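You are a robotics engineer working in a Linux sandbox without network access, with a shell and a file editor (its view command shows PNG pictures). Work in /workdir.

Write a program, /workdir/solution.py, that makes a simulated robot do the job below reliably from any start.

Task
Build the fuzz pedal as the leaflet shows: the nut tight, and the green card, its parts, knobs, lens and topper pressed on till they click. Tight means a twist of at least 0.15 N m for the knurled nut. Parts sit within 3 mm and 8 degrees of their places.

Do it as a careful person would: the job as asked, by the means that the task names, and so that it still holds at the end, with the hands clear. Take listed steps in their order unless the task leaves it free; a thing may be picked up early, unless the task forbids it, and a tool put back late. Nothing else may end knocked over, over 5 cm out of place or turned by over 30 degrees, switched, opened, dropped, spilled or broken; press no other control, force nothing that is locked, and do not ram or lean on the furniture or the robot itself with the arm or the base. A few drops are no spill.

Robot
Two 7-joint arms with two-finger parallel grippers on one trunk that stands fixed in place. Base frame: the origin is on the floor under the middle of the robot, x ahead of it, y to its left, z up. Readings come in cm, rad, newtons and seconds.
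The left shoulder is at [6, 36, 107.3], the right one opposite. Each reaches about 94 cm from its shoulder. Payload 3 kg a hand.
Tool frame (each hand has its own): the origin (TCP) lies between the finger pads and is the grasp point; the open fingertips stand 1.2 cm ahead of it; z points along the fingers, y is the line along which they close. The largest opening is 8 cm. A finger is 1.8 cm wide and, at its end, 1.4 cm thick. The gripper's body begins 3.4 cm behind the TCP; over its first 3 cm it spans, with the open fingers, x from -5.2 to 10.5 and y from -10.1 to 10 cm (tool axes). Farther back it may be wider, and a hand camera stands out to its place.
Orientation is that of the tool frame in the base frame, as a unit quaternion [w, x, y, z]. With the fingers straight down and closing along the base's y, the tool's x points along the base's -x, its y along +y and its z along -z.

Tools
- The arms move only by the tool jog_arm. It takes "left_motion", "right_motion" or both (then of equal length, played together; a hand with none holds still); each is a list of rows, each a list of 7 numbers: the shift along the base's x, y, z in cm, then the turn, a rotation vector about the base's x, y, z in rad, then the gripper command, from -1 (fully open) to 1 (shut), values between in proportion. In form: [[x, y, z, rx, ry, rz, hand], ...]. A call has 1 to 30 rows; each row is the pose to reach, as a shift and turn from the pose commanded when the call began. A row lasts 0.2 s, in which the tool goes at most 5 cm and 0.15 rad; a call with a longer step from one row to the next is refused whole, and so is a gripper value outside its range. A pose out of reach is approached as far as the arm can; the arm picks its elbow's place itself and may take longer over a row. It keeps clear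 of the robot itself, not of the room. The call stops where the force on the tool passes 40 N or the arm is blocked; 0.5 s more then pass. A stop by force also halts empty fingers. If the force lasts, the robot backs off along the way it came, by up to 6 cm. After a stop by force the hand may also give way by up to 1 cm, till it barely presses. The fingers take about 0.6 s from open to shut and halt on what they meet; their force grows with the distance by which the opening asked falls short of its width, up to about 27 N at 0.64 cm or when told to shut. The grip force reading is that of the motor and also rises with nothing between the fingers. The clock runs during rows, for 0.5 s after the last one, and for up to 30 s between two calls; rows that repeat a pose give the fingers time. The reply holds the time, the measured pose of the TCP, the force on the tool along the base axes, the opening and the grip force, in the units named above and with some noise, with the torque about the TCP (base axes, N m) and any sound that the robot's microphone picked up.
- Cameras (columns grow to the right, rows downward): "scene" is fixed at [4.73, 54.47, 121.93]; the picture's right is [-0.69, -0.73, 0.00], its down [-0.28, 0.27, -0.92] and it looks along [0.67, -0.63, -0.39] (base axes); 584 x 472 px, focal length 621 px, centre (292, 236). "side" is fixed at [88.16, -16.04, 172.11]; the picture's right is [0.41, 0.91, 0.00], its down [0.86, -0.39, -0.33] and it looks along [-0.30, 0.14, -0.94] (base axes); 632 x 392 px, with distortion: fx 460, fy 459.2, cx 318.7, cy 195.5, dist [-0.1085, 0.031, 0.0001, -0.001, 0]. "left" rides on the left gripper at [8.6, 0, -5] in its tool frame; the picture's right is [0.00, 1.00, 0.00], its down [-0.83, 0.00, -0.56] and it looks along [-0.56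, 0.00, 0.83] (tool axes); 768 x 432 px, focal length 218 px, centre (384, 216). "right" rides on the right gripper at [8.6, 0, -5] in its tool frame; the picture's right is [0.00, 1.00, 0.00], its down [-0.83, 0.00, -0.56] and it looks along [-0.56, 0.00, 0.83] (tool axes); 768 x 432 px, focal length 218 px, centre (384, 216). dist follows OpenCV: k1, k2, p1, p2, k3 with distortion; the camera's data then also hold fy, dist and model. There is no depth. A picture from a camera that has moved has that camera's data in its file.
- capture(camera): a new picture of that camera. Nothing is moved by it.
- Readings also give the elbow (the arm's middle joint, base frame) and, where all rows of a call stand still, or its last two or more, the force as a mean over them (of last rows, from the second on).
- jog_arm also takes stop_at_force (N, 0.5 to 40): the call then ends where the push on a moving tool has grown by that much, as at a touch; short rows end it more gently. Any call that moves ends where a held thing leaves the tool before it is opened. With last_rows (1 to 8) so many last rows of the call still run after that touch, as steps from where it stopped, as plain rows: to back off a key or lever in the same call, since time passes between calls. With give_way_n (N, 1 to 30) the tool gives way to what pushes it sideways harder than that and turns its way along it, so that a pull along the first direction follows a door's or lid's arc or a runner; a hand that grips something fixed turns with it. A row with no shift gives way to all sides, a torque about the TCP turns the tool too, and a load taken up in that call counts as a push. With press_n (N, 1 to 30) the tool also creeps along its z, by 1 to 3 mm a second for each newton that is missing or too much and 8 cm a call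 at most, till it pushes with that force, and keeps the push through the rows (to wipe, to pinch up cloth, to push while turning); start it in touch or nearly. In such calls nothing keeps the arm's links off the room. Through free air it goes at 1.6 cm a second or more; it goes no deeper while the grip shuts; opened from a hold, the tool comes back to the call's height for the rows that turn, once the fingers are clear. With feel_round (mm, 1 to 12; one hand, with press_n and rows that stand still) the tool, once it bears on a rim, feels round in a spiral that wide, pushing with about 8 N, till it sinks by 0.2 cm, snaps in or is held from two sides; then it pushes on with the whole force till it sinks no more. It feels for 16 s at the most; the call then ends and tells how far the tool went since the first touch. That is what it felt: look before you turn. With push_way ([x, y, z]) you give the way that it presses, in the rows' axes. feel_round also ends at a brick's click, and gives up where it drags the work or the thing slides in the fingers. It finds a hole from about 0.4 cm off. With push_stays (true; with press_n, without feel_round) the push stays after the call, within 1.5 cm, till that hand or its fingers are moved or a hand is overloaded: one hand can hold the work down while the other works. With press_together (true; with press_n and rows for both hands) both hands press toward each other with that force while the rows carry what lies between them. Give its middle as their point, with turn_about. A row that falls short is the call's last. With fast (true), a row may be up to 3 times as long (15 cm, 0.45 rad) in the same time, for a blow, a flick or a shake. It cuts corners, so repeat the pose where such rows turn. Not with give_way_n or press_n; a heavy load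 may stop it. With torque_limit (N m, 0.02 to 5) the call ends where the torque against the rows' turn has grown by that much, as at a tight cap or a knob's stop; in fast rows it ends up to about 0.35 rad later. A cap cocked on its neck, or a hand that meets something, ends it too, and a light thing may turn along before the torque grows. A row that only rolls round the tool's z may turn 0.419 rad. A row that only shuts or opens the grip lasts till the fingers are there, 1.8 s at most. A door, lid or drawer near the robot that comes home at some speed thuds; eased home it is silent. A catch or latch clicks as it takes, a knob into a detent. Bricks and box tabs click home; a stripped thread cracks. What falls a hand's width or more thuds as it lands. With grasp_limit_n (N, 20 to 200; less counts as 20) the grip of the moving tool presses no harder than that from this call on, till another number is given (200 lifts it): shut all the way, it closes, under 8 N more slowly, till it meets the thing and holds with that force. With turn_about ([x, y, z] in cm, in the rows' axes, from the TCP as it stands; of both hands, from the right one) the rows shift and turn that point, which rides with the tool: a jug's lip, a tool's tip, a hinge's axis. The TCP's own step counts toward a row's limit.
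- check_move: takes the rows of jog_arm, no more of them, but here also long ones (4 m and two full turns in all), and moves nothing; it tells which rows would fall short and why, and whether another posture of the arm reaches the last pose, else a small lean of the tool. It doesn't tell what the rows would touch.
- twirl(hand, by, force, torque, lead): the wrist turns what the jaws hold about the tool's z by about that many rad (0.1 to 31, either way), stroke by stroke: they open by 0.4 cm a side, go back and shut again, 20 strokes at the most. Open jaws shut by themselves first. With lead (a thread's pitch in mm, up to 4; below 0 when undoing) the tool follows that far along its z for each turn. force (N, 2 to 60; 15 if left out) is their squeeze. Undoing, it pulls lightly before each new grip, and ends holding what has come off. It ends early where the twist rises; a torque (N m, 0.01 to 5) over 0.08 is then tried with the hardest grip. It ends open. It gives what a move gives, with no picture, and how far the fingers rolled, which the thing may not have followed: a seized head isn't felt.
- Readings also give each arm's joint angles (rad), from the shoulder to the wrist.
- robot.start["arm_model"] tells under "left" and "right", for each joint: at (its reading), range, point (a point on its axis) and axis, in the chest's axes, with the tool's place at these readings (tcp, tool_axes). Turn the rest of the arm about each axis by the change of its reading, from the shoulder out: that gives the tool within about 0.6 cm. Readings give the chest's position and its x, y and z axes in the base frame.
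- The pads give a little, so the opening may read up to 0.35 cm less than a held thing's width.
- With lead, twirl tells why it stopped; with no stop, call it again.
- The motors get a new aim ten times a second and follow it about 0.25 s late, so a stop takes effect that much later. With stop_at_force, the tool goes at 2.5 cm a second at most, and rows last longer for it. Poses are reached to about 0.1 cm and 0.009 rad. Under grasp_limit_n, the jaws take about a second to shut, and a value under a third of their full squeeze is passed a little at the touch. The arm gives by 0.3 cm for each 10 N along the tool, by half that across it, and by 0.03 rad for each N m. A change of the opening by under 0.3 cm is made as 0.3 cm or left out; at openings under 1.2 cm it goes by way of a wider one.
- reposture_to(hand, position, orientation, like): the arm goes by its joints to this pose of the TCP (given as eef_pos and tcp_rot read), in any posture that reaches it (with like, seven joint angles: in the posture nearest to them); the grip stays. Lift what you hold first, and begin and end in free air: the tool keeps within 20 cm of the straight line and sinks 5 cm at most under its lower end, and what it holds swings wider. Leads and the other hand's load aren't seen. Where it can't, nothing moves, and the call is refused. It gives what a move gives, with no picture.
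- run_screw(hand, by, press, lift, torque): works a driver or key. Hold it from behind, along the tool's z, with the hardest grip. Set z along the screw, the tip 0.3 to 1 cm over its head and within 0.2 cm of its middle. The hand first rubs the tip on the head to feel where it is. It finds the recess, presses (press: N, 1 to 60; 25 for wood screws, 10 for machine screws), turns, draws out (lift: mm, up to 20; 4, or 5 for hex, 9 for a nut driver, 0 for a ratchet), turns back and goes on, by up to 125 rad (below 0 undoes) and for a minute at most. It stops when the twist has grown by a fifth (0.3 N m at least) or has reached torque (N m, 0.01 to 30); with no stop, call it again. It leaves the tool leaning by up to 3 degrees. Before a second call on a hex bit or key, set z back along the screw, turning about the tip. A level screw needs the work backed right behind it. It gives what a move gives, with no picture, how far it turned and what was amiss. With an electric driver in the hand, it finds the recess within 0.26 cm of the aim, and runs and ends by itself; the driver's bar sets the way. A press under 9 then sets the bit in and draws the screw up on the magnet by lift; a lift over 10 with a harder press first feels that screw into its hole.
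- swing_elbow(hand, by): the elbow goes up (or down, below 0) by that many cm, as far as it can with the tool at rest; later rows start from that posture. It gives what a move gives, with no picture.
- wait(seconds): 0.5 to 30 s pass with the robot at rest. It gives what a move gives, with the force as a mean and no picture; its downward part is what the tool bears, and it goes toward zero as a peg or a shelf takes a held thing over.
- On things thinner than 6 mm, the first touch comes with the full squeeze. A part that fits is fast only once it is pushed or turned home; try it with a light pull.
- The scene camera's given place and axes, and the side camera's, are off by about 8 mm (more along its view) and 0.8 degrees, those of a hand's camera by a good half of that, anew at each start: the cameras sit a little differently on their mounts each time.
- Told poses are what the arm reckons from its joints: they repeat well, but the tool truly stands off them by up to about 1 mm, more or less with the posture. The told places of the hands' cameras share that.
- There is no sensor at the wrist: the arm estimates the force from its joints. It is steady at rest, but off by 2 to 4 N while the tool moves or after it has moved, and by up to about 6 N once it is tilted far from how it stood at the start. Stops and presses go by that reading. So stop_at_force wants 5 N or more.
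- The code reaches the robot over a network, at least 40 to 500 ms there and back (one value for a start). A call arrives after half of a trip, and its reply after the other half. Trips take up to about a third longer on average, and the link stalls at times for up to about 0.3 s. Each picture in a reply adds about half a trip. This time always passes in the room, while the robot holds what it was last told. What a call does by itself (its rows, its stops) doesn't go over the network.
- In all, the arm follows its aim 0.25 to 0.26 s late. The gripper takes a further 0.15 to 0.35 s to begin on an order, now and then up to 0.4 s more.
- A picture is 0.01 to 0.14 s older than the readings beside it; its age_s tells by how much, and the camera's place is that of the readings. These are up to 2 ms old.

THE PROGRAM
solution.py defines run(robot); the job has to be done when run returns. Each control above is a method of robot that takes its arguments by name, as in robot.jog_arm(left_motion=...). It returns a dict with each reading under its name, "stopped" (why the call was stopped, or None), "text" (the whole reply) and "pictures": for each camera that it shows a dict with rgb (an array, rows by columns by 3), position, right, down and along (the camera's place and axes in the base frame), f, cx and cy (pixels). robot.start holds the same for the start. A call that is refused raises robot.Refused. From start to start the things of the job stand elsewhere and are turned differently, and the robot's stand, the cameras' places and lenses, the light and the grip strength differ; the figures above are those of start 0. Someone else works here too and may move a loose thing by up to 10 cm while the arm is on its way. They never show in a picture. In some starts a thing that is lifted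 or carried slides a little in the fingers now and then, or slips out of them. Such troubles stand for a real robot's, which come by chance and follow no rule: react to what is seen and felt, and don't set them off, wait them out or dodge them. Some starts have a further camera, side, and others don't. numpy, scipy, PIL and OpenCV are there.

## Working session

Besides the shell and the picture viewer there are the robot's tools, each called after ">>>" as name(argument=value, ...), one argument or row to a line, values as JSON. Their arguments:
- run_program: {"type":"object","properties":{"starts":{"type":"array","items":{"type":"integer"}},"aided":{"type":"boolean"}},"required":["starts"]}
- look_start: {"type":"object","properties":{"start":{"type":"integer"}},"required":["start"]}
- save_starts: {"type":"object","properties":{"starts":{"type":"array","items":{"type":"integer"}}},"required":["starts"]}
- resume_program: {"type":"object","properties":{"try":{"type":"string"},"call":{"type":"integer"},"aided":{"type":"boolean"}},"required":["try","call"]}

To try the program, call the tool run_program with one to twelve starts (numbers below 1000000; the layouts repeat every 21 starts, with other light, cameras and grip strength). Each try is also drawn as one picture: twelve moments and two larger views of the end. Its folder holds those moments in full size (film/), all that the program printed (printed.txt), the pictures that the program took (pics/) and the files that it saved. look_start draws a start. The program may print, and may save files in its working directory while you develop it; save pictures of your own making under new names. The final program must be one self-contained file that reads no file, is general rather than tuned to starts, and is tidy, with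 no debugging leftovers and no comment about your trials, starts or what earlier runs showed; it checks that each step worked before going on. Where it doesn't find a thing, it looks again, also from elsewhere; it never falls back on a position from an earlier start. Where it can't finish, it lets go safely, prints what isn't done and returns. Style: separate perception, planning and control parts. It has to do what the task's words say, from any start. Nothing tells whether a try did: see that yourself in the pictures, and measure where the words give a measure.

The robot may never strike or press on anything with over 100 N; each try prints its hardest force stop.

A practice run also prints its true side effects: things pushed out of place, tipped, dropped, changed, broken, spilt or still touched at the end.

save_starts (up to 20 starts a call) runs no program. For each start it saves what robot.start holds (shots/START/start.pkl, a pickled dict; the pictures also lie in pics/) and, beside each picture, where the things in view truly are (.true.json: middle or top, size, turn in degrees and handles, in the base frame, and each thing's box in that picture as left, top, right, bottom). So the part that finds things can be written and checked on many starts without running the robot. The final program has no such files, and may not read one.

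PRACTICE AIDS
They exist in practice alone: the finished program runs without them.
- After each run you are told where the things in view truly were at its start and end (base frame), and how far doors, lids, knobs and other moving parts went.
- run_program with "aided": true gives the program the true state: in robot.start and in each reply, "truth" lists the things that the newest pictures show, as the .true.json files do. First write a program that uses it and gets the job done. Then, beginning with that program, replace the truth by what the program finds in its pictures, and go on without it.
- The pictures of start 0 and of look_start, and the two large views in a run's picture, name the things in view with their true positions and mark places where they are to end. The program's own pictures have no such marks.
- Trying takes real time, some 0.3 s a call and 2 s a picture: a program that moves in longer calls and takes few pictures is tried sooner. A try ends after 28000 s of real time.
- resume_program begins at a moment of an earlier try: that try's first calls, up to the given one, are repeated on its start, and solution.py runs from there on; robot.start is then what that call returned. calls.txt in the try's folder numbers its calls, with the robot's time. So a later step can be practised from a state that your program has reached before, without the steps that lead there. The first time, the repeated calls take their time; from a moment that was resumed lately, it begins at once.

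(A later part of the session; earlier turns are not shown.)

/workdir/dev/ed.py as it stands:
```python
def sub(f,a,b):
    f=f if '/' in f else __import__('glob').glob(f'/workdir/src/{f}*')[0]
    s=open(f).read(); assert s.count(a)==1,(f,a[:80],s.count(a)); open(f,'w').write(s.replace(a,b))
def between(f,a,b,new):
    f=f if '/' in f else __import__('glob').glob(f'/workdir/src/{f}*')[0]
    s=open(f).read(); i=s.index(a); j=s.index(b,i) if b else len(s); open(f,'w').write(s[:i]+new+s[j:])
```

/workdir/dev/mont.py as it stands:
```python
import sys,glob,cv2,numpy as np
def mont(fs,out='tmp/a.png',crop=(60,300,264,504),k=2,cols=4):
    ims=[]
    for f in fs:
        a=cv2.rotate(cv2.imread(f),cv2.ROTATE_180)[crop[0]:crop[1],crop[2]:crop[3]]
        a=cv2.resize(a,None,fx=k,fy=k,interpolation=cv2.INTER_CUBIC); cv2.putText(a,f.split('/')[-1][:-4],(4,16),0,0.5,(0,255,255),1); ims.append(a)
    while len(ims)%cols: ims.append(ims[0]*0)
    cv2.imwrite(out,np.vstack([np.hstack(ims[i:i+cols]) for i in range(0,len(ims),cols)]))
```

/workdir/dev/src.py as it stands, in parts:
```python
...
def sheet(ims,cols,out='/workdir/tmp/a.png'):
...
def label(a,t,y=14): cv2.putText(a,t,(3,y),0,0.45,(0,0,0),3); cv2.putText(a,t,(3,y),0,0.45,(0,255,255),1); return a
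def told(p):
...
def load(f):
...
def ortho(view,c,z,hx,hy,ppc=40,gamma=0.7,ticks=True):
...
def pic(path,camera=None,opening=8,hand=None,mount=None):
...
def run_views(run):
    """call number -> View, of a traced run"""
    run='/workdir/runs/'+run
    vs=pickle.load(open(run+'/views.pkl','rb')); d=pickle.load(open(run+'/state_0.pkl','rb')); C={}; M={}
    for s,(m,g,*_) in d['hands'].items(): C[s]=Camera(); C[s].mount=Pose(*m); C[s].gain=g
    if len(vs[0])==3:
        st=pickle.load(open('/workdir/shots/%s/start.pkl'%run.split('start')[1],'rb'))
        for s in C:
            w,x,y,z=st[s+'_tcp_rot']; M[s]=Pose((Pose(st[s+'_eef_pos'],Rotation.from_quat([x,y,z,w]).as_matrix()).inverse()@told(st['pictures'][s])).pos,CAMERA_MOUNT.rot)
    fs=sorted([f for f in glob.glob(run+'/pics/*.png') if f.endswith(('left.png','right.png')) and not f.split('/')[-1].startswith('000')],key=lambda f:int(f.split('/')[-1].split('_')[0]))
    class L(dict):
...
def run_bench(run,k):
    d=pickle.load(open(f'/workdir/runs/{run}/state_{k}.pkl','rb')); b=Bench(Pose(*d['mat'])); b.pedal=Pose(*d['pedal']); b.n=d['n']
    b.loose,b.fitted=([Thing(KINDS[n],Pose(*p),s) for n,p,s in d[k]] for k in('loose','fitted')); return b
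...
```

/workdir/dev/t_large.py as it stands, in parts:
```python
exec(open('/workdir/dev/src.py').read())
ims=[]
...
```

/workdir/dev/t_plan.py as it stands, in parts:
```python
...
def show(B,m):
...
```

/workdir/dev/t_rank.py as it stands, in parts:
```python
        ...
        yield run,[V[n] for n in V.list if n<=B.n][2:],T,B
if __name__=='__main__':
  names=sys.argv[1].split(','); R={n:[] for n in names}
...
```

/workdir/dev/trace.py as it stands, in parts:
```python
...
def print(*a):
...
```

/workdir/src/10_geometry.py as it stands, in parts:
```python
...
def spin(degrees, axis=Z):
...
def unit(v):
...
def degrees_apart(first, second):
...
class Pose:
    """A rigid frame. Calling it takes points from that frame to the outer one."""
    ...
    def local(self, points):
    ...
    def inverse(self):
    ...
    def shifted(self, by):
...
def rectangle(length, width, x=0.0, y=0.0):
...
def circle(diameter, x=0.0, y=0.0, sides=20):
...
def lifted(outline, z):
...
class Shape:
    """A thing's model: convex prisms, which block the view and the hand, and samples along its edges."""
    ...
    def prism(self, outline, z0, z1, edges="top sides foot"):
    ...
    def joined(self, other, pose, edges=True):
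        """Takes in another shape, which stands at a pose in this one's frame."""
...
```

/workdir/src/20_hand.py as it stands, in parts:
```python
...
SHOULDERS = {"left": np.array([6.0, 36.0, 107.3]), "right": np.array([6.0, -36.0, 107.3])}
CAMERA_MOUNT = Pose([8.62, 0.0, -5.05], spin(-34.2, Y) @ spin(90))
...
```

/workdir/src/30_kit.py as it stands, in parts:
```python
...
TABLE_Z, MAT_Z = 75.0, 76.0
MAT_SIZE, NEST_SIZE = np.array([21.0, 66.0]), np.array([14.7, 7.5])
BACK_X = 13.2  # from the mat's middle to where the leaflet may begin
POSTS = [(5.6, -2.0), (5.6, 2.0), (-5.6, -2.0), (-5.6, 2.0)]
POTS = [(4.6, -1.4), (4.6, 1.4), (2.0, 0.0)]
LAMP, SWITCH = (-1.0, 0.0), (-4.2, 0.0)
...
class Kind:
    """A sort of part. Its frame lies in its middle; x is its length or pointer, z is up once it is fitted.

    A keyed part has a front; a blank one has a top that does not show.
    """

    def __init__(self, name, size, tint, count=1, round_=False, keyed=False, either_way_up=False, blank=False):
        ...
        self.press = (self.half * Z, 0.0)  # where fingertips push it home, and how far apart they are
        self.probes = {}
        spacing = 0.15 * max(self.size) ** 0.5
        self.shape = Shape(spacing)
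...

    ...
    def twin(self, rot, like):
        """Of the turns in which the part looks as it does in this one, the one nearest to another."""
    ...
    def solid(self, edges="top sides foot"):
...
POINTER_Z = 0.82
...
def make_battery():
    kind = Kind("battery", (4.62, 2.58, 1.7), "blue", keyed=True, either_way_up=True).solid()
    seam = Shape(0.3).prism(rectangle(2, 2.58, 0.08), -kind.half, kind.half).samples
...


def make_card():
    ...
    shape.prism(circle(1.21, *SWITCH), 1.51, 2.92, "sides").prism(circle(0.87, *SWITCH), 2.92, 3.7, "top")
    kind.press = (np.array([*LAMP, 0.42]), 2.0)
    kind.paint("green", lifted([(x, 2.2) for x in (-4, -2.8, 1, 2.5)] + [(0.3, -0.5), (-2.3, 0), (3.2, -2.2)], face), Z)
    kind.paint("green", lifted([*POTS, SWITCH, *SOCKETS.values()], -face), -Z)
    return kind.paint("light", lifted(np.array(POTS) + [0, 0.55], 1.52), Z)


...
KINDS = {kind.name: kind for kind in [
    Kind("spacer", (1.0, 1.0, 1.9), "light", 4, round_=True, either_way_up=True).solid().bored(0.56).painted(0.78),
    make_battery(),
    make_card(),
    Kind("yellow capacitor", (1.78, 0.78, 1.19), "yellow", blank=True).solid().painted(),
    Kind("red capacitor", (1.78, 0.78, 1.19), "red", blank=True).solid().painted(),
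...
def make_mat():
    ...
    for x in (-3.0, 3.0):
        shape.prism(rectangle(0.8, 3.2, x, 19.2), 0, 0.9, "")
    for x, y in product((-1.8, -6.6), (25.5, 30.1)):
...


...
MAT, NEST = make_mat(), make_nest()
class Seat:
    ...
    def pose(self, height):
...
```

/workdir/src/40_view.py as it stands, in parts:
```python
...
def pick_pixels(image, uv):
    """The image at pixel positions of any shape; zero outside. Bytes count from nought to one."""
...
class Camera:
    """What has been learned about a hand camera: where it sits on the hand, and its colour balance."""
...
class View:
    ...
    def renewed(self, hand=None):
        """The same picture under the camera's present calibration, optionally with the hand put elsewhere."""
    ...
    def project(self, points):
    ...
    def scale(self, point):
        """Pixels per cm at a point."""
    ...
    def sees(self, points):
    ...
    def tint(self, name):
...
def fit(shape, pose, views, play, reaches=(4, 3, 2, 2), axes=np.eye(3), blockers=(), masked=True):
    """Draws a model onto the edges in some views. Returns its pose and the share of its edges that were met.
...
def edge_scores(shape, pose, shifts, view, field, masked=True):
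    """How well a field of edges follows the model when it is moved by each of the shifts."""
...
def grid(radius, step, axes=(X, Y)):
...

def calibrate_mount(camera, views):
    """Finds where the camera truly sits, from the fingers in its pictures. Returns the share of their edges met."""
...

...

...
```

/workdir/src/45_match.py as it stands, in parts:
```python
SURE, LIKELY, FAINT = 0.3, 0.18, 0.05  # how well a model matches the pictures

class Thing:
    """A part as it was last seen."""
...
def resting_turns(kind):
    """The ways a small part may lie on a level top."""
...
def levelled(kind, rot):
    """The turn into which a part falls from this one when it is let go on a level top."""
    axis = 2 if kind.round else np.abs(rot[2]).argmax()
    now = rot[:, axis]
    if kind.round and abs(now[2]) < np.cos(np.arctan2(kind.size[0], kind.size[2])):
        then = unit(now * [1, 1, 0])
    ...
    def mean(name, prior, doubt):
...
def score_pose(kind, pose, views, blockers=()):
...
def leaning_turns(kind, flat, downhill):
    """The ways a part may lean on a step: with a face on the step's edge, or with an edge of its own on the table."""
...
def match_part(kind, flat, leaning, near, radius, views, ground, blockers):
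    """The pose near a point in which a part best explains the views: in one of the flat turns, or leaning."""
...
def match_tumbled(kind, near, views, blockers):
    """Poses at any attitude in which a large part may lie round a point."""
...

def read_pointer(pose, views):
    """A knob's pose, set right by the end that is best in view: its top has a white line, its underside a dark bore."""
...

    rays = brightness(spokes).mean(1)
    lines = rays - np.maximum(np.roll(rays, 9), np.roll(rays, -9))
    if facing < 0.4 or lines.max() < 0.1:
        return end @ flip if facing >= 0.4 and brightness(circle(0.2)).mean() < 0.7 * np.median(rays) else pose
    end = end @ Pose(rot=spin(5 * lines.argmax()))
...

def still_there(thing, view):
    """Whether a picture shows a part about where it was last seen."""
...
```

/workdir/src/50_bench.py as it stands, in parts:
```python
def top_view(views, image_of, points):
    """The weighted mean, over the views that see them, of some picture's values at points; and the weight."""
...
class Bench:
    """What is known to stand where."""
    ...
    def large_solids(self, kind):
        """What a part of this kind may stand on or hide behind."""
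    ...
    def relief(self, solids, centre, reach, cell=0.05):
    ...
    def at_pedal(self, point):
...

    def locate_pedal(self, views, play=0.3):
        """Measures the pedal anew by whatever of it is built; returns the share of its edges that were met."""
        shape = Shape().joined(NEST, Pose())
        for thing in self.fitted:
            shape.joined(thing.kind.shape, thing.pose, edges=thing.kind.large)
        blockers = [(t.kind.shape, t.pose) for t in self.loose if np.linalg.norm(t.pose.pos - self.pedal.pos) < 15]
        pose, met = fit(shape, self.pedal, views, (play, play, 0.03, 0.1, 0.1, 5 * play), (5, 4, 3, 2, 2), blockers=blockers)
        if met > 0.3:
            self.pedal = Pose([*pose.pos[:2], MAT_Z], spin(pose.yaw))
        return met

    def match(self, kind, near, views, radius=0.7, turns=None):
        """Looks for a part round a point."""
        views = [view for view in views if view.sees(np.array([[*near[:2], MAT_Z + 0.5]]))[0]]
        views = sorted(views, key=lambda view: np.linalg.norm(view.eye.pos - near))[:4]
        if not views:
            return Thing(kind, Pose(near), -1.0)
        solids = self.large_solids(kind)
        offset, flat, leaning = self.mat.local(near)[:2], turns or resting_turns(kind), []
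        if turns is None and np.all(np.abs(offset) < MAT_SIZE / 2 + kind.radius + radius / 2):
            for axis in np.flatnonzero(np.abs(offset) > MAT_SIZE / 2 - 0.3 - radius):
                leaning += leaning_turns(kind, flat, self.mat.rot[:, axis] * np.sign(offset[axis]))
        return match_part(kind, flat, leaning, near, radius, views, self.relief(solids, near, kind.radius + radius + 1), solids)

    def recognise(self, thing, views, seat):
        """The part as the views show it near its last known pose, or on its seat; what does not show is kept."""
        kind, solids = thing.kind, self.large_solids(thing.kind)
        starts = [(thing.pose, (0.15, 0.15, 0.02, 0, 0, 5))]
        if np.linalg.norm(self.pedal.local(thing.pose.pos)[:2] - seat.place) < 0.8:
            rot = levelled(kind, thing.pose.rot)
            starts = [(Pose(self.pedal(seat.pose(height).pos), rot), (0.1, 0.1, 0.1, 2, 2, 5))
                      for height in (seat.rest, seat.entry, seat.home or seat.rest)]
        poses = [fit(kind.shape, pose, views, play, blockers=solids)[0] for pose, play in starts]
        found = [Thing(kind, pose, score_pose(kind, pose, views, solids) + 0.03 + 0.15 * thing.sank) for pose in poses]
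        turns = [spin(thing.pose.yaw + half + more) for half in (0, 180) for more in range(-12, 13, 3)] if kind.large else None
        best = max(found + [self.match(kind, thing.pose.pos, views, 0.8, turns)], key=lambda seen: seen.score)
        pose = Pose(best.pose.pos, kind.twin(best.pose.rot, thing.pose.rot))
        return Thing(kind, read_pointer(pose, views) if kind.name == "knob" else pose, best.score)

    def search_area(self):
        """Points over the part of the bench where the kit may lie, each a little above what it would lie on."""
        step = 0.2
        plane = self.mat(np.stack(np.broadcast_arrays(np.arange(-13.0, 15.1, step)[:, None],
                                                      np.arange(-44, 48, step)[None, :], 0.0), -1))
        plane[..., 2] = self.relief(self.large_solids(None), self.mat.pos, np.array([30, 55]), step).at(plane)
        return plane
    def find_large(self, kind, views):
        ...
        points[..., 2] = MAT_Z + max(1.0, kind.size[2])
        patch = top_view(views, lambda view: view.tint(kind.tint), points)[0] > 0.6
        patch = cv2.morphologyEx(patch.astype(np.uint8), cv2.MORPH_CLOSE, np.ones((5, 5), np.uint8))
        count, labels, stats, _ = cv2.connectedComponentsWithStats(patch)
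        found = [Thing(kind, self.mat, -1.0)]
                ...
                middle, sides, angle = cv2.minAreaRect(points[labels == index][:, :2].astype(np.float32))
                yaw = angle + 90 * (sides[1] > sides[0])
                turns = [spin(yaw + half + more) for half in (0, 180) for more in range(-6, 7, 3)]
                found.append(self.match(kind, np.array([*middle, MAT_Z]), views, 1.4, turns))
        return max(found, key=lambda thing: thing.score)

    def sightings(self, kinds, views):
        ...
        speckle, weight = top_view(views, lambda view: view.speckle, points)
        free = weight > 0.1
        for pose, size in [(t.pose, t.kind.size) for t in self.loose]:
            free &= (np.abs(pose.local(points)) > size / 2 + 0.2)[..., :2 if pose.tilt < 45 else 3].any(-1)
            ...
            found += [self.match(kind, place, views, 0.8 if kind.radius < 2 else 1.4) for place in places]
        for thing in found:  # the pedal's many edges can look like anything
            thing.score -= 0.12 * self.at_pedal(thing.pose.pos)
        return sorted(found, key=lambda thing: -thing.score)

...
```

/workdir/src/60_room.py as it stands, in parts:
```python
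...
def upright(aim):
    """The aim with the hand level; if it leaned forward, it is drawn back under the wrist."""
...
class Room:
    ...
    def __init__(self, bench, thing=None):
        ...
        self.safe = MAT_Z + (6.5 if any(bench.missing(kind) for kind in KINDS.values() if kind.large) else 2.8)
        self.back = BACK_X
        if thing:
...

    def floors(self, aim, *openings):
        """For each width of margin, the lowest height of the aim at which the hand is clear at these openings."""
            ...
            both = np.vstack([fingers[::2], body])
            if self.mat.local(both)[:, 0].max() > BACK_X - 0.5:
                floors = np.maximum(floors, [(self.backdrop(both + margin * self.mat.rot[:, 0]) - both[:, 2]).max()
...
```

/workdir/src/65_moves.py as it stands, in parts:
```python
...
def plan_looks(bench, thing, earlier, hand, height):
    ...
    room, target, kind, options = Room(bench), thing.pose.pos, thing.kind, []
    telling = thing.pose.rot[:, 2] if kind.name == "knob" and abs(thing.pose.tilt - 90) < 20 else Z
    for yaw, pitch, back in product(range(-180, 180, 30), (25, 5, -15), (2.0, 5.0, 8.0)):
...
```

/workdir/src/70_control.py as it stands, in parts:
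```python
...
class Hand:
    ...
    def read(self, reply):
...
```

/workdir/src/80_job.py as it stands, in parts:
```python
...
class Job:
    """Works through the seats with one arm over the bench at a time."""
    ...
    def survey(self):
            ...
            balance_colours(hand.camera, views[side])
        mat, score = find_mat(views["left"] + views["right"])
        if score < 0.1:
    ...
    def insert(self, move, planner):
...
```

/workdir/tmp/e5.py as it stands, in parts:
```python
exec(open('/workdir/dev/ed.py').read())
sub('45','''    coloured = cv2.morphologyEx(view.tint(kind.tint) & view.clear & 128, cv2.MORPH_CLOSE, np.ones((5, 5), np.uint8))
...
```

```bash
cd /workdir && cat > dev/replay_survey.py <<'EOF'
# python3 dev/replay_survey.py 033_start107 : runs Job.survey on a run's saved pictures
exec(open('/workdir/dev/src.py').read())
import os,json
def survey_pics(run):
    d=f'/workdir/runs/{run}'
    fs=sorted([f for f in glob.glob(d+'/pics/*.png') if f.endswith(('left.png','right.png')) and not f.split('/')[-1].startswith('000')],key=lambda f:int(f.split('/')[-1].split('_')[0]))
    if os.path.exists(d+'/views.pkl') and len((vs:=pickle.load(open(d+'/views.pkl','rb')))[0])>3:
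        n=pickle.load(open(d+'/state_0.pkl','rb'))['n']
        return [(v[1],f,v[2],Pose(*v[3])) for v,f in zip(vs,fs) if v[0]<=n]
    st=pickle.load(open('/workdir/shots/%s/start.pkl'%run.split('start')[1],'rb')); out=[]; M={}
    for s in SHOULDERS:
        w,x,y,z=st[s+'_tcp_rot']; M[s]=Pose(st[s+'_eef_pos'],Rotation.from_quat([x,y,z,w]).as_matrix()).inverse()@told(st['pictures'][s])
    for f in fs[:14]:
        s=f.split('_')[-1][:-4]; k=sum(o[0]==s for o in out); out.append((s,f,8.0 if k<4 else 3.0,told(json.load(open(f[:-4]+'.json')))@M[s].inverse()))
    return out
def replay(run,stock=True):
    job=object.__new__(Job); todo=survey_pics(run); job.seen=[]
    class H:
        def __init__(s,side): s.side,s.camera=side,Camera()
        def travel(s,*a): pass
        def look(s):
            x=next(x for x in todo if x[0]==s.side); todo.remove(x); v=pic(x[1],s.camera,x[2],(x[3].pos,x[3].rot)); job.seen.append(v); return v
    job.hands={s:H(s) for s in SHOULDERS}; job.park=lambda h:None; job.under_way=None
    job.sweep=lambda side:[job.hands[side].look() for x in list(todo) if x[0]==side]
    old=Bench.sightings
    if not stock: Bench.sightings=lambda *a:[]
    job.survey(); Bench.sightings=old; return job
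if __name__=='__main__':
    for name in ('calibrate_mount','find_mat','fit'):
        def w(f,name):
            def g(*a,**k):
                r=f(*a,**k)
                if name=='calibrate_mount': print(name,round(r,2),a[0].mount.pos-CAMERA_MOUNT.pos)
                elif name=='find_mat' or a[0] is MAT: print(name,r[0].pos,round(r[0].yaw,2),round(r[1],2))
                return r
            return g
        globals()[name]=w(globals()[name],name)
    lp=Bench.locate_pedal
    def _lp(b,*a): r=lp(b,*a); print('pedal',b.pedal.pos,round(b.pedal.yaw,2),round(r,2)); return r
    Bench.locate_pedal=_lp
    job=replay(sys.argv[1],len(sys.argv)>2)
    for s,h in job.hands.items(): print(s,h.camera.mount.pos-CAMERA_MOUNT.pos,degrees_apart(h.camera.mount.rot,CAMERA_MOUNT.rot))
    for t in job.bench.loose: print(t.kind.name,t.pose.pos,round(t.pose.yaw),round(t.pose.tilt),round(t.score,2))
EOF
python3 dev/replay_survey.py 033_start107
```

```text
fit [54.319 -0.787 76.   ] 0.47 0.41
find_mat [54.319 -0.787 76.   ] 0.47 0.48
calibrate_mount 0.67 [-0.245  0.094  0.434]
calibrate_mount 0.79 [ 0.419 -0.431 -1.101]
fit [54.236 -0.999 76.   ] 0.03 0.53
pedal [54.194 -1.183 76.   ] 0.01 0.43
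pedal [54.21  -1.173 76.   ] -0.06 0.48
left [-0.235  0.078  0.447] 0.3271014032141201
right [ 0.41  -0.417 -1.115] 0.3908924231278241
card [54.194 17.224 77.031] 0 0 0.73
cover [54.197  8.803 77.886] 0 0 1.0
```

```bash
cd /workdir && cat > dev/t_nest.py <<'EOF'
__name__='x'
exec(open('/workdir/dev/replay_survey.py').read())
runs=[d.split('/')[-1] for d in sorted(glob.glob('runs/02[7]_*')+glob.glob('runs/03[0-2]_*'))]+['033_start101','033_start105','033_start107']
for run in runs:
    job=replay(run,False); b=job.bench; V=[v.renewed() for v in job.seen[2:]]
    card=[t for t in b.loose if t.kind.name=='card']
    shifts=grid(2.0,0.1); t0=time.time()
    sc=sum(edge_scores(NEST,b.pedal,shifts,v,v.soft_edges)*v.scale(b.pedal.pos) for v in V)/sum(v.scale(b.pedal.pos) for v in V); i=sc.argmax()
    far=np.linalg.norm(shifts-shifts[i],axis=1)>0.45; dt=time.time()-t0
    p0=b.pedal; b.pedal=p0.shifted(shifts[i]); met=b.locate_pedal(V)
    print(run,'mat',b.mat.pos[:2].round(2),'ped',p0.pos[:2].round(2),'->',b.pedal.pos[:2].round(2),f'met{met:.2f} best{sc[i]:.2f} next{sc[far].max():.2f} {dt:.1f}s',flush=True)
EOF
python3 dev/t_nest.py
```

```text
027_start14 mat [49.21 -1.99] ped [49.22 -2.03] -> [49.22 -2.03] met0.82 best0.82 next0.59 0.5s
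027_start15 mat [54.21 -6.91] ped [54.2  -7.01] -> [54.2  -7.01] met0.77 best0.72 next0.50 0.5s
027_start16 mat [49.17  8.01] ped [49.22  7.99] -> [49.22  7.99] met0.80 best0.87 next0.62 0.4s
027_start17 mat [64.19 -1.88] ped [64.2  -1.96] -> [64.2  -1.96] met0.78 best0.79 next0.55 0.4s
027_start18 mat [64.19 -7.02] ped [64.19 -7.05] -> [64.19 -7.05] met0.82 best0.80 next0.56 0.4s
027_start19 mat [59.27 -7.11] ped [59.21 -7.  ] -> [59.21 -7.  ] met0.83 best0.82 next0.56 0.5s
027_start20 mat [69.19 -6.87] ped [69.19 -6.99] -> [69.19 -6.99] met0.73 best0.72 next0.49 0.5s
027_start4 mat [ 54.27 -12.02] ped [ 54.26 -12.03] -> [ 54.26 -12.03] met0.82 best0.80 next0.57 0.4s
030_start63 mat [64.26 -6.93] ped [64.2  -7.02] -> [64.2  -7.02] met0.80 best0.73 next0.51 0.5s
030_start68 mat [69.14  2.89] ped [69.18  2.93] -> [69.18  2.93] met0.81 best0.77 next0.53 0.5s
030_start69 mat [54.25  3.04] ped [54.22  2.95] -> [54.22  2.95] met0.79 best0.76 next0.53 0.5s
030_start70 mat [ 54.21 -11.9 ] ped [ 54.2  -11.98] -> [ 54.2  -11.98] met0.84 best0.82 next0.58 0.5s
030_start71 mat [ 59.14 -11.96] ped [ 59.19 -12.1 ] -> [ 59.19 -12.1 ] met0.75 best0.69 next0.47 0.5s
030_start73 mat [74.26 -6.97] ped [74.21 -7.03] -> [74.21 -7.03] met0.83 best0.78 next0.53 0.5s
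030_start79 mat [49.23  7.97] ped [49.24  7.97] -> [49.24  7.97] met0.78 best0.79 next0.57 0.4s
030_start83 mat [69.33 -7.1 ] ped [69.24 -7.02] -> [69.24 -7.02] met0.82 best0.79 next0.56 0.4s
031_start85 mat [ 64.25 -11.95] ped [ 64.21 -11.99] -> [ 64.21 -12.  ] met0.78 best0.65 next0.44 0.5s
031_start86 mat [54.18 -1.77] ped [54.21 -2.  ] -> [54.21 -2.  ] met0.78 best0.76 next0.53 0.5s
031_start87 mat [59.25 -6.95] ped [59.2  -7.01] -> [59.2  -7.01] met0.77 best0.74 next0.52 0.5s
031_start88 mat [ 54.28 -11.94] ped [ 54.22 -12.  ] -> [ 54.22 -12.  ] met0.83 best0.79 next0.55 0.4s
031_start89 mat [69.23  3.05] ped [69.19  2.94] -> [69.19  2.94] met0.77 best0.72 next0.50 0.4s
031_start90 mat [54.27  3.02] ped [54.24  3.  ] -> [54.24  3.  ] met0.83 best0.78 next0.53 0.4s
031_start91 mat [ 54.25 -12.02] ped [ 54.25 -12.06] -> [ 54.25 -12.06] met0.68 best0.71 next0.51 0.4s
031_start92 mat [ 59.25 -11.84] ped [ 59.18 -11.92] -> [ 59.18 -11.92] met0.81 best0.76 next0.54 0.4s
032_start100 mat [49.29  7.99] ped [49.22  7.99] -> [49.22  7.99] met0.71 best0.81 next0.59 0.5s
032_start93 mat [64.17 -7.18] ped [64.16 -7.04] -> [64.16 -7.04] met0.77 best0.72 next0.50 0.5s
032_start94 mat [74.27 -7.07] ped [74.21 -7.02] -> [74.21 -7.02] met0.78 best0.76 next0.53 0.5s
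032_start95 mat [54.27 -2.06] ped [54.23 -2.03] -> [54.23 -2.03] met0.81 best0.80 next0.56 0.5s
032_start96 mat [69.17  7.96] ped [69.19  7.98] -> [69.19  7.98] met0.83 best0.82 next0.58 0.5s
032_start97 mat [69.23 -7.07] ped [69.15 -7.  ] -> [69.15 -7.  ] met0.81 best0.74 next0.50 0.4s
032_start98 mat [49.28 -1.96] ped [49.22 -2.03] -> [49.22 -2.03] met0.76 best0.78 next0.56 0.5s
032_start99 mat [54.23 -6.93] ped [54.18 -6.97] -> [54.17 -6.97] met0.69 best0.73 next0.55 0.4s
033_start101 mat [64.27 -1.9 ] ped [64.2  -2.05] -> [64.2  -2.05] met0.66 best0.63 next0.42 0.5s
033_start105 mat [64.2  -6.98] ped [64.13 -7.02] -> [64.13 -7.02] met0.77 best0.72 next0.50 0.4s
033_start107 mat [54.24 -1.  ] ped [54.21 -1.17] -> [54.21 -1.99] met0.80 best0.71 next0.49 0.4s
```

```bash
cd /workdir && cat > /tmp/m.py <<'EOF'
import sys; sys.path.insert(0,'dev')
from mont import *
fs=sorted([f for f in glob.glob('runs/033_start101/pics/*.png')],key=lambda f:int(f.split('/')[-1].split('_')[0]))
print(len(fs))
ims=[cv2.rotate(cv2.imread(f),cv2.ROTATE_180) for f in fs[-2:]]
a=cv2.imread(sorted(glob.glob('runs/033_start101/film/*'))[-1]); print(sorted(glob.glob('runs/033_start101/film/*')),a.shape)
cv2.imwrite('tmp/a.png',np.hstack(ims))
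EOF
python3 /tmp/m.py
```

```text
84
['runs/033_start101/film/00_0s.png', 'runs/033_start101/film/01_27s.png', 'runs/033_start101/film/02_92s.png', 'runs/033_start101/film/03_116s.png', 'runs/033_start101/film/04_165s.png', 'runs/033_start101/film/05_210s.png', 'runs/033_start101/film/06_296s.png', 'runs/033_start101/film/07_369s.png', 'runs/033_start101/film/08_509s.png', 'runs/033_start101/film/09_633s.png', 'runs/033_start101/film/10_823s.png', 'runs/033_start101/film/11_879s.png'] (400, 640, 3)
```

View /workdir/tmp/a.png

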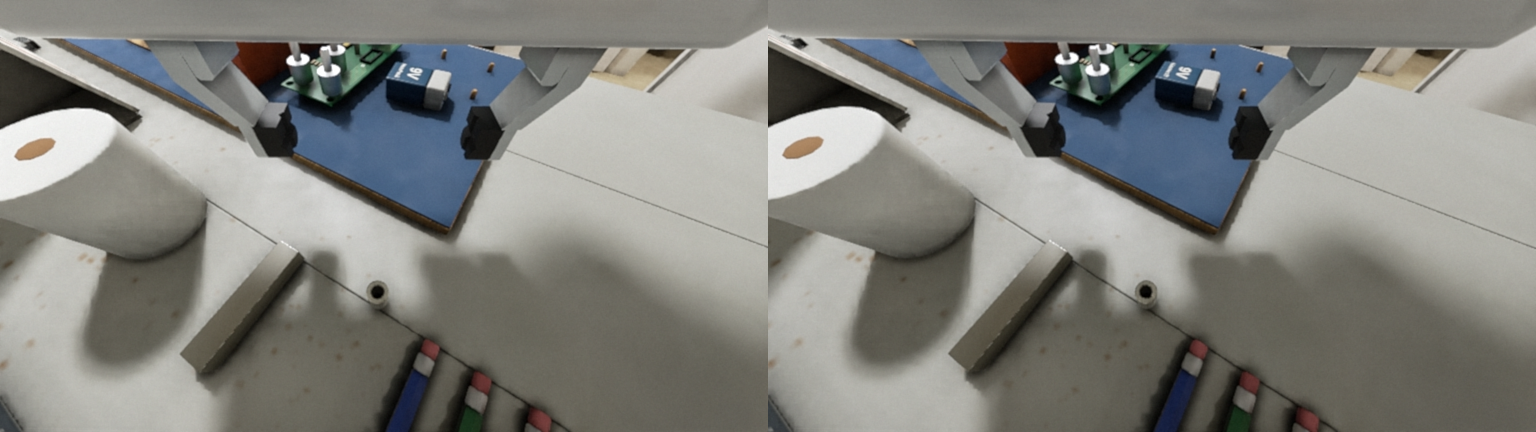

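```bash
cd /workdir && cat > /tmp/o.py <<'EOF'
exec(open('/workdir/dev/src.py').read())
ims=[]
for run in ['030_start63','030_start68','030_start69','030_start73','030_start79','031_start86','027_start20','027_start14']:
    V=run_views(run); B=run_bench(run,0); c=B.mat.pos
    # overview pictures, left and right
    a=ortho(V[V.list[0]],c+[6,27,0],75.3,28,27,ppc=6,ticks=False); b=ortho(V[V.list[1]],c+[6,-27,0],75.3,28,27,ppc=6,ticks=False)
    a=np.hstack([a,b])
    for x in range(-20,31,10):
        for y in range(-50,51,10): cv2.circle(a,(int((54-y)*6),int((34-x)*6)),1,(255,0,255),-1)
    ims.append(label(a,run+str(c[:2].round())))
sheet(ims,2)
EOF
python3 /tmp/o.py
```

```text
(no output)
```

View /workdir/tmp/a.png

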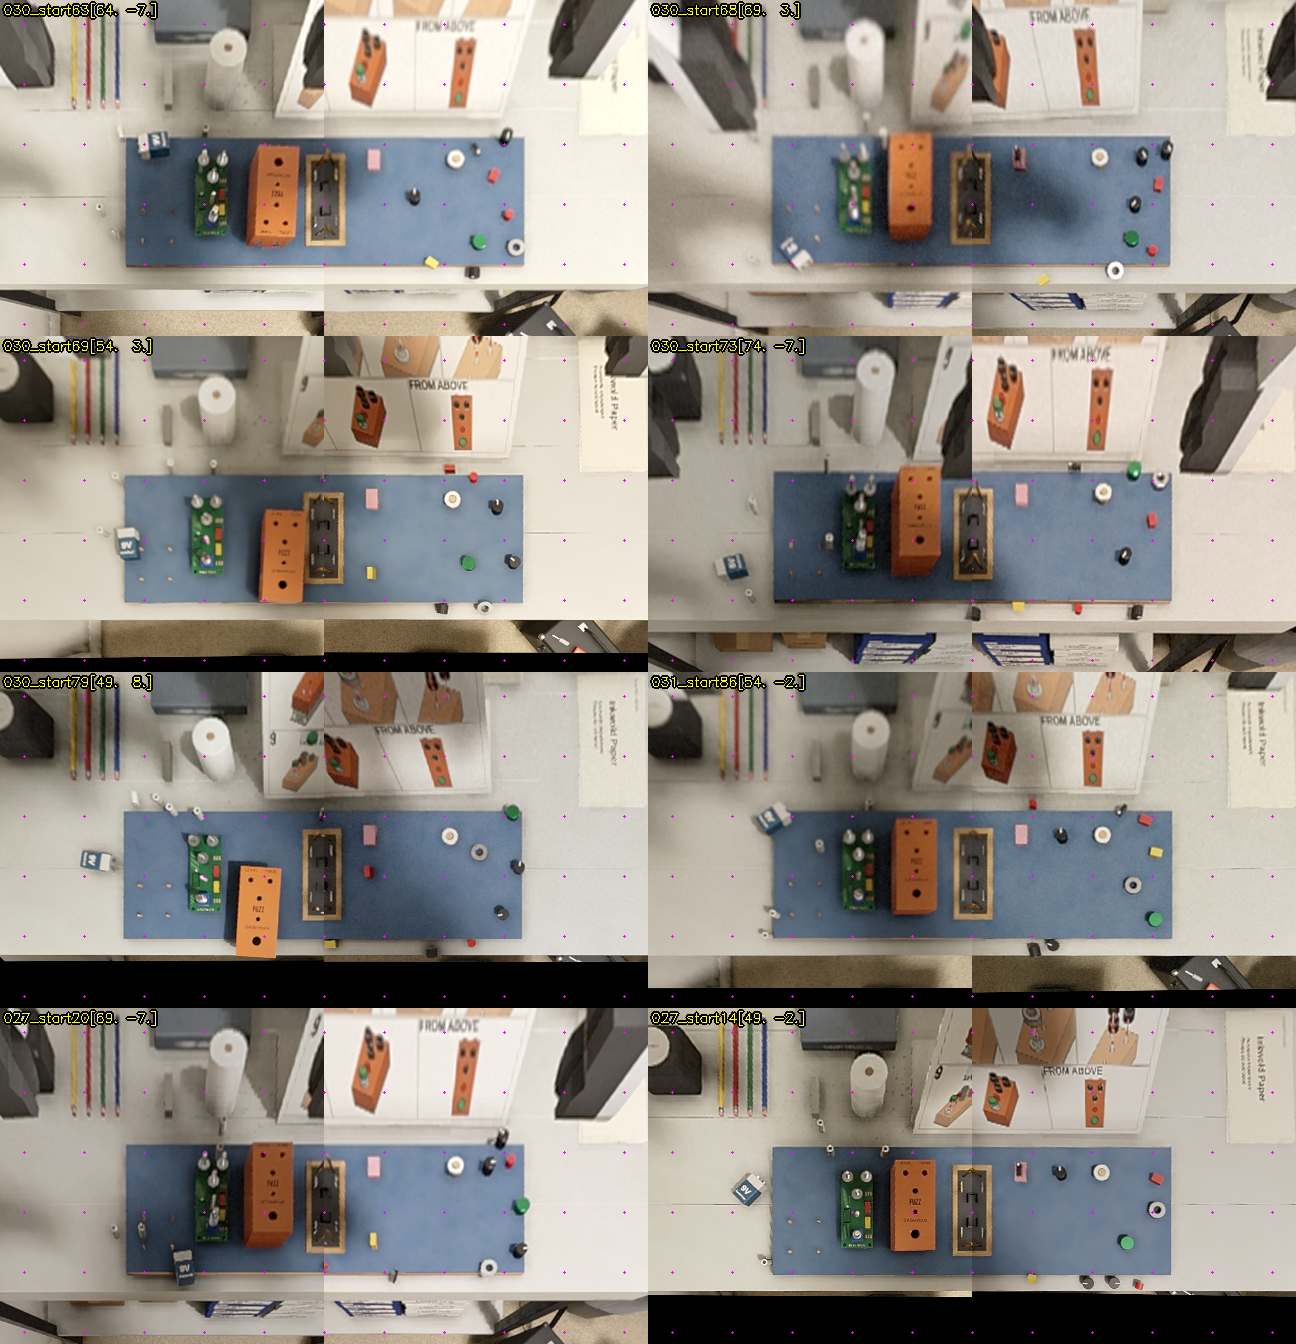

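```bash
cd /workdir && cat > /tmp/m.py <<'EOF'
import sys; sys.path.insert(0,'dev')
from mont import *
fs=sorted([f for f in glob.glob('runs/033_start105/pics/*.png')],key=lambda f:int(f.split('/')[-1].split('_')[0]))
mont(fs[42:62],crop=(90,330,256,512),k=1.0,cols=5)
EOF
python3 /tmp/m.py
```

```text
(no output)
```

View /workdir/tmp/a.png

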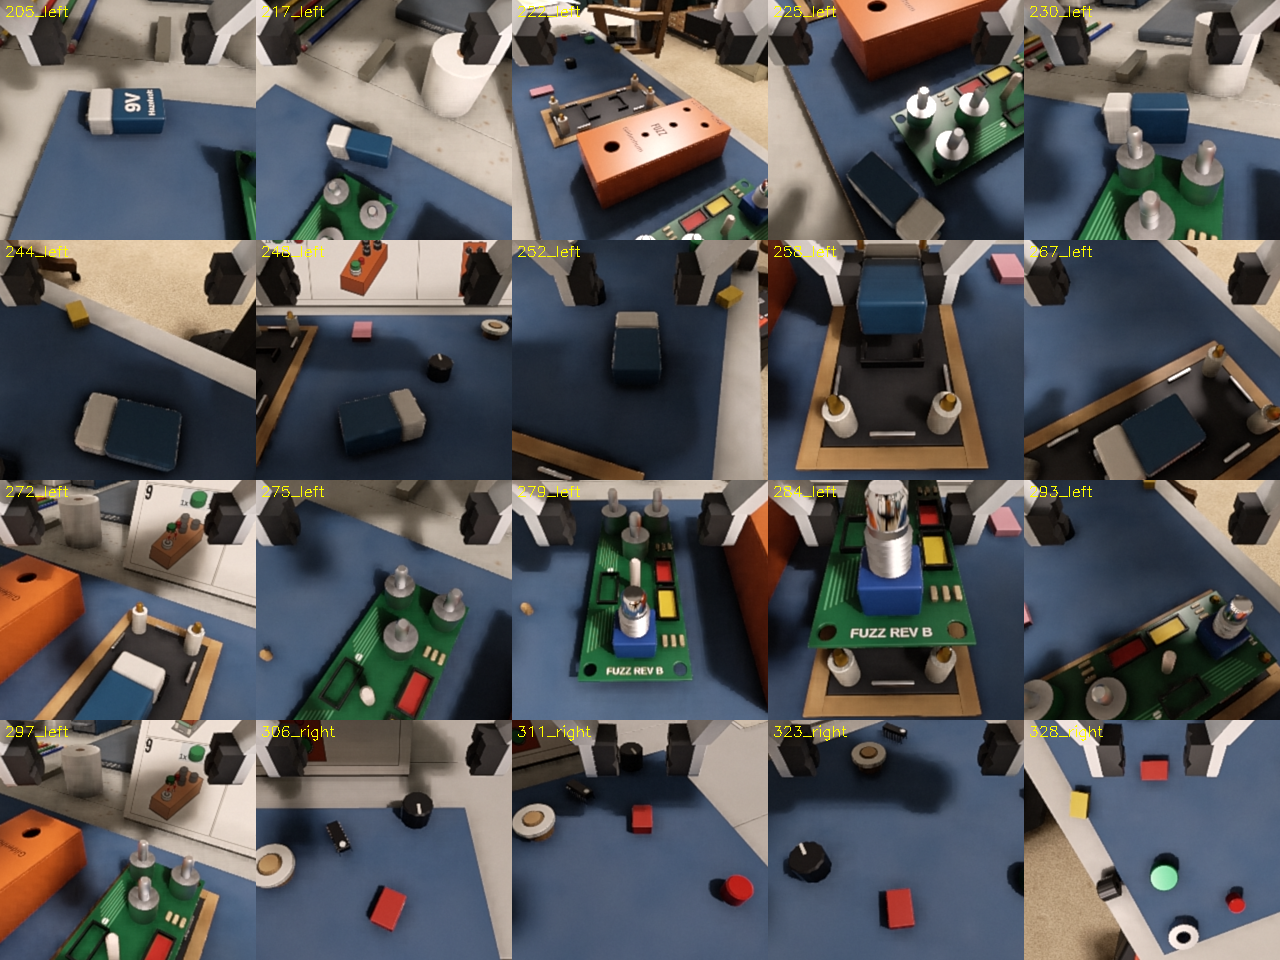

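```bash
cd /workdir
cat > /tmp/e.py <<'EOF'
exec(open('/workdir/dev/ed.py').read())
# kit
sub('30',"BACK_X = 13.2  # from the mat's middle to where the leaflet may begin\n",
'''LEAFLET_X, CLUTTER_X = 13.2, 15.2  # from the mat's middle to where the leaflet, and the things beside it, may begin
LEAFLET_Y, ROLL_Y = (-35.0, 11.0), (11.0, 22.0)
RAILS = np.array([0.0, 19.2, 0.9])  # where the card lies ready
''')
sub('30','''kind = Kind("battery", (4.62, 2.58, 1.7), "blue", keyed=True, either_way_up=True).solid()''','''kind = Kind("battery", (4.62, 2.58, 1.7), "blue", keyed=True, blank=True).solid()''')
sub('30',"A keyed part has a front; a blank one has a top that does not show.","A keyed part has a front; a blank one has a top that its form does not show.")
sub('30',"shape.prism(rectangle(0.8, 3.2, x, 19.2), 0, 0.9, \"\")","shape.prism(rectangle(0.8, 3.2, x, RAILS[1]), 0, RAILS[2], \"\")")
sub('30','''        self.probes = {}
''','''        self.handle, self.probes = None, {}  # the handle is a piece to take it by, and that piece's pose
''')
sub('30','''    kind.press = (np.array([*LAMP, 0.42]), 2.0)
''','''    kind.press = (np.array([*LAMP, 0.42]), 2.0)
    kind.handle = Kind("switch", (1.21, 1.21, 1.0), "light", round_=True), Pose([*SWITCH, 2.45])
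''')
# match
sub('45','''    """The turn into which a part falls from this one when it is let go on a level top."""
    axis = 2 if kind.round else np.abs(rot[2]).argmax()
    now = rot[:, axis]
    if kind.round and''','''    """The turn into which a part falls from this one when it is let go on a level top; a large one is laid upright."""
    now = rot[:, 2 if kind.round or kind.large else np.abs(rot[2]).argmax()]
    if kind.large:
        then = Z
    elif kind.round and''')
between('45','def read_pointer','    rays = brightness(spokes)','''FLIP = Pose(rot=spin(180, X))


def best_face(pose, views, spots):
    """The view that best shows a part's top or underside, how squarely, and the pose in which that face is the top."""
    faces = [(unit(view.eye.pos - pose.pos) @ end.rot[:, 2] * view.sees(end(spots)).all(), end, view)
             for end in (pose, pose @ FLIP) for view in views]
    return max(faces, key=lambda face: face[0])


def read_print(pose, views):
    """A battery's pose, set right by the face that is best in view: its top alone is printed on."""
    spots = grid(0.8, 0.08) + [-0.4, 0, KINDS["battery"].half]
    facing, end, view = best_face(pose, views, spots)
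    if facing < 0.4:
        return pose
    return end if pick_pixels(view.speckle, view.project(end(spots))).mean() > 0.08 else end @ FLIP


def read_pointer(pose, views):
    """A knob's pose, set right by the end that is best in view: its top has a white line, its underside a dark bore."""
    spokes = np.stack([circle(d, sides=72) for d in np.linspace(0.7, 1.4, 6)], 1)
    facing, end, view = best_face(pose, views, lifted(circle(1.6), POINTER_Z))

    def brightness(spots):
        points = np.concatenate([spots, np.full((*spots.shape[:-1], 1), POINTER_Z)], -1)
        return pick_pixels(view.image, view.project(end(points))).min(-1)

''')
sub('45',"return end @ flip if facing","return end @ FLIP if facing")
sub('45','''def still_there(''','''READERS = {"battery": read_print, "knob": read_pointer}


def still_there(''')
# bench
between('50','    def locate_pedal','    def match(','''    def locate_pedal(self, views, play=0.3):
        """Measures the pedal anew by whatever of it is built; with several views, also seeks it further off."""
        shape = Shape().joined(NEST, Pose())
        for thing in self.fitted:
            shape.joined(thing.kind.shape, thing.pose, edges=thing.kind.large)
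        blockers = [(t.kind.shape, t.pose) for t in self.loose if np.linalg.norm(t.pose.pos - self.pedal.pos) < 15]

        def measured(start):
            return fit(shape, start, views, (play, play, 0.03, 0.1, 0.1, 5 * play), (5, 4, 3, 2, 2), blockers=blockers)

        pose, met = measured(self.pedal)
        if len(views) > 1:
            shifts = grid(2.5, 0.1)
            scores = sum(edge_scores(shape, pose, shifts, view, view.soft_edges) * view.scale(pose.pos) for view in views)
            other, other_met = measured(pose.shifted(shifts[scores.argmax()]))
            if other_met > max(met + 0.05, 0.5):
                pose, met = other, other_met
        if met > 0.3:
            self.pedal = Pose([*pose.pos[:2], MAT_Z], spin(pose.yaw))
            self.mat = Pose(self.pedal.pos, self.mat.rot)

''')
between('50','    def recognise','    def search_area','''    def recognise(self, thing, views, seat):
        """The part as the views show it near its last known pose, or on its seat; what does not show is kept."""
        kind, solids = thing.kind, self.large_solids(thing.kind)
        starts = [(thing.pose, (0.15, 0.15, 0.02, 0, 0, 5))]
        if np.linalg.norm(self.pedal.local(thing.pose.pos)[:2] - seat.place) < 0.8:
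            rot = levelled(kind, thing.pose.rot)
            starts = [(Pose(self.pedal(seat.pose(height).pos), rot), (0.1, 0.1, 0.1, 2, 2, 5))
                      for height in (seat.rest, seat.entry, seat.home or seat.rest)]
        if kind.large and thing.pose.tilt > 2:
            starts.append((thing.pose, (0.3, 0.3, 0.3, 3, 3, 3)))
        poses = [fit(kind.shape, pose, views, play, blockers=solids)[0] for pose, play in starts]
        found = [Thing(kind, pose, score_pose(kind, pose, views, solids) + 0.03 + 0.15 * thing.sank) for pose in poses]
        if kind.large:
            found.append(self.match_large(kind, thing.pose.pos, thing.pose.yaw, views, 0.8))
        else:
            found.append(self.match(kind, thing.pose.pos, views, 0.8))
        best = max(found, key=lambda seen: seen.score)
        pose = Pose(best.pose.pos, kind.twin(best.pose.rot, thing.pose.rot))
        return Thing(kind, READERS[kind.name](pose, views) if kind.name in READERS else pose, best.score)

''')
between('50','    def match(','    def recognise','''    def nearest_views(self, point, views):
        views = [view for view in views if view.sees(np.array([[*point[:2], MAT_Z + 0.5]]))[0]]
        return sorted(views, key=lambda view: np.linalg.norm(view.eye.pos - point))[:4]

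    def match(self, kind, near, views, radius=0.7, turns=None):
        """Looks for a part round a point."""
        views = self.nearest_views(near, views)
        if not views:
            return Thing(kind, Pose(near), -1.0)
        solids = self.large_solids(kind)
        offset, flat, leaning = self.mat.local(near)[:2], turns or resting_turns(kind), []
        if turns is None and np.all(np.abs(offset) < MAT_SIZE / 2 + kind.radius + radius / 2):
            for axis in np.flatnonzero(np.abs(offset) > MAT_SIZE / 2 - 0.3 - radius):
                leaning += leaning_turns(kind, flat, self.mat.rot[:, axis] * np.sign(offset[axis]))
        return match_part(kind, flat, leaning, near, radius, views, self.relief(solids, near, kind.radius + radius + 1), solids)

    def match_large(self, kind, near, yaw, views, radius):
        """Looks for the card or the cover round a point: level, and where that fits badly, at any attitude."""
        found = [self.match(kind, near, views, radius, [spin(yaw + half + more) for half in (0, 180) for more in range(-12, 13, 3)])]
        if found[0].score < CLEAR:
            found += match_tumbled(kind, near, self.nearest_views(near, views), self.large_solids(kind))
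        return max(found, key=lambda thing: thing.score)

''')
sub('45',"SURE, LIKELY, FAINT = 0.3, 0.18, 0.05","CLEAR, SURE, LIKELY, FAINT = 0.5, 0.3, 0.18, 0.05")
sub('50','''                yaw = angle + 90 * (sides[1] > sides[0])
                turns = [spin(yaw + half + more) for half in (0, 180) for more in range(-6, 7, 3)]
                found.append(self.match(kind, np.array([*middle, MAT_Z]), views, 1.4, turns))
''','''                found.append(self.match_large(kind, np.array([*middle, MAT_Z]), angle + 90 * (sides[1] > sides[0]), views, 1.4))
''')
sub('50',"np.arange(-13.0, 15.1, step)","np.arange(-13.0, 22.0, step)")
sub('50','''        free = weight > 0.1
''','''        x, y, _ = np.moveaxis(self.mat.local(points), -1, 0)
        free = (weight > 0.1) & ((x < CLUTTER_X) | (y < LEAFLET_Y[0]) | (y > ROLL_Y[1]))
''')
sub('50','''        for thing in found:  # the pedal's many edges can look like anything
            thing.score -= 0.12 * self.at_pedal(thing.pose.pos)
''','''        for thing in found:  # the edges of the pedal, and of the things behind the mat, can look like anything
            thing.score -= 0.12 * (self.at_pedal(thing.pose.pos) or self.mat.local(thing.pose.pos)[0] > CLUTTER_X)
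''')
sub('50','''        patch = top_view(views, lambda view: view.tint(kind.tint), points)[0] > 0.6
''','''        patch = top_view(views, lambda view: view.tint(kind.tint), points)[0] > 0.6
        patch &= self.mat.local(points)[..., 0] < CLUTTER_X
''')
# room
between('60','        self.back = BACK_X','    def floors','''        self.leaflet, self.clutter = LEAFLET_X, CLUTTER_X
        if thing:  # nothing else stands where the part lies
            x, y, _ = self.mat.local(thing.pose(thing.kind.skin)).T
            self.leaflet = np.clip(x.max() + 0.2, LEAFLET_X, CLUTTER_X + 0.2) if y.mean() < LEAFLET_Y[1] else LEAFLET_X
            self.clutter = max(x.max() + 0.2, CLUTTER_X)

    def backdrop(self, points):
        """A bound on the height of what stands behind the mat: the leaflet, a roll of paper, and low things beside them."""
        x, y, _ = self.mat.local(points).T
        leaflet = 2.75 * (x - self.leaflet) * (y > LEAFLET_Y[0]) * (y < LEAFLET_Y[1])
        roll = 8.0 * (x > CLUTTER_X) * (y >= ROLL_Y[0]) * (y < ROLL_Y[1])
        others = np.maximum(1.2 * (x > self.clutter), 2.75 * (x - self.clutter - 4))
        return TABLE_Z + np.minimum(np.maximum.reduce([leaflet, roll, others]), 30)

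''')
sub('60',"> BACK_X - 0.5","> LEAFLET_X - 0.5")
sub('65','''kind.name == "knob" and abs''','''kind.name in READERS and abs''')
EOF
python3 /tmp/e.py && grep -n "BACK_X\|\.back" src/*.py dev/*.py | head; cat dev/t_plan.py | head -60
```

```text
src/60_room.py:96:                floors = np.maximum(floors, [(self.backdrop(both + margin * self.mat.rot[:, 0]) - both[:, 2]).max()
src/60_room.py:119:                under = np.maximum(self.others.at(swept, heights), self.backdrop(swept + 0.3 * self.mat.rot[:, 0]))
exec(open('/workdir/dev/src.py').read())
import os
def bench_of(f):
    c=f[:-8]+'/bench.pkl'
    if not os.path.exists(c):
        V,T,m=load(f); S=[v for v in V if v.tag=='survey']
        mat,met=fit(MAT,Pose(m),S,(1,1,0,0,0,2),(12,8,5,3,2)); B=Bench(mat); B.locate_pedal(S); B.take_stock(S,KINDS.values())
        N=[v for v in V if v.tag[:2]=='na' or v.tag[:2]=='ne']
        L=[(t if t.kind.radius>5 else B.match(t.kind,t.pose.pos,N+S)) for t in B.loose]
        pickle.dump((mat.pos,mat.rot,B.pedal.pos,B.pedal.rot,[(t.kind.name,t.pose.pos,t.pose.rot,t.score) for t in L]),open(c,'wb'))
    a,b,p,q,L=pickle.load(open(c,'rb')); B=Bench(Pose(a,b)); B.pedal=Pose(p,q); B.loose=[Thing(KINDS[n],Pose(x,r),s) for n,x,r,s in L]
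    return B
def show(B,m):
    g=m.grip; L=lambda a:f"({B.mat.local(a[:3])[0]:.1f},{B.mat.local(a[:3])[1]:.1f},{a[2]-76:.2f} {a[3]:.0f} {a[4]:.0f})"
    return f"{'FIT' if m.seat else 'mat'} {m.side[0]} c{m.cost:.1f} d{g.depth:.2f} p{g.price:.1f} w{g.width:.1f}+{g.opening-g.width:.1f} h({g.held.pos[0]:.2f},{g.held.pos[2]:.2f}) {L(m.pick)}>{L(m.put)}"
if __name__=='__main__':
  for f in [f for f in RUNS if any(f[-10:-8].endswith(a) for a in sys.argv[1:] if a[0]!='-')]:
    B=bench_of(f); side='left'; out=f[-10:-8]+f' mat {B.mat.pos[:2].round(0)}'; T0=time.time()
    for seat in SEATS:
        c=[t for t in B.loose if t.kind is seat.kind]
        if not c: out+=f'\n  no {seat.kind.name}'; continue
        th=c[0]; line=f'\n {seat.kind.name[:6]} {B.mat.local(th.pose.pos).round(1)} t{th.pose.tilt:.0f}'; odd=False
        for k in range(5):
            t0=time.time(); m=next(Planner(B,th,seat,side).moves(),None)
            if m is None: line+=' NONE'; odd=True; break
            line+=('\n       ' if k else ' ')+show(B,m)+f' {time.time()-t0:.1f}s'; side=m.side; th.pose=m.outcome; odd|=m.cost>3.5 or k>1
            if m.seat: break
        if odd or '-v' in sys.argv: out+=line
        B.loose.remove(th); B.fitted.append(Thing(seat.kind,seat.pose(seat.home or seat.rest)))
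    print(out,f'\n  {time.time()-T0:.0f}s',flush=True)
```

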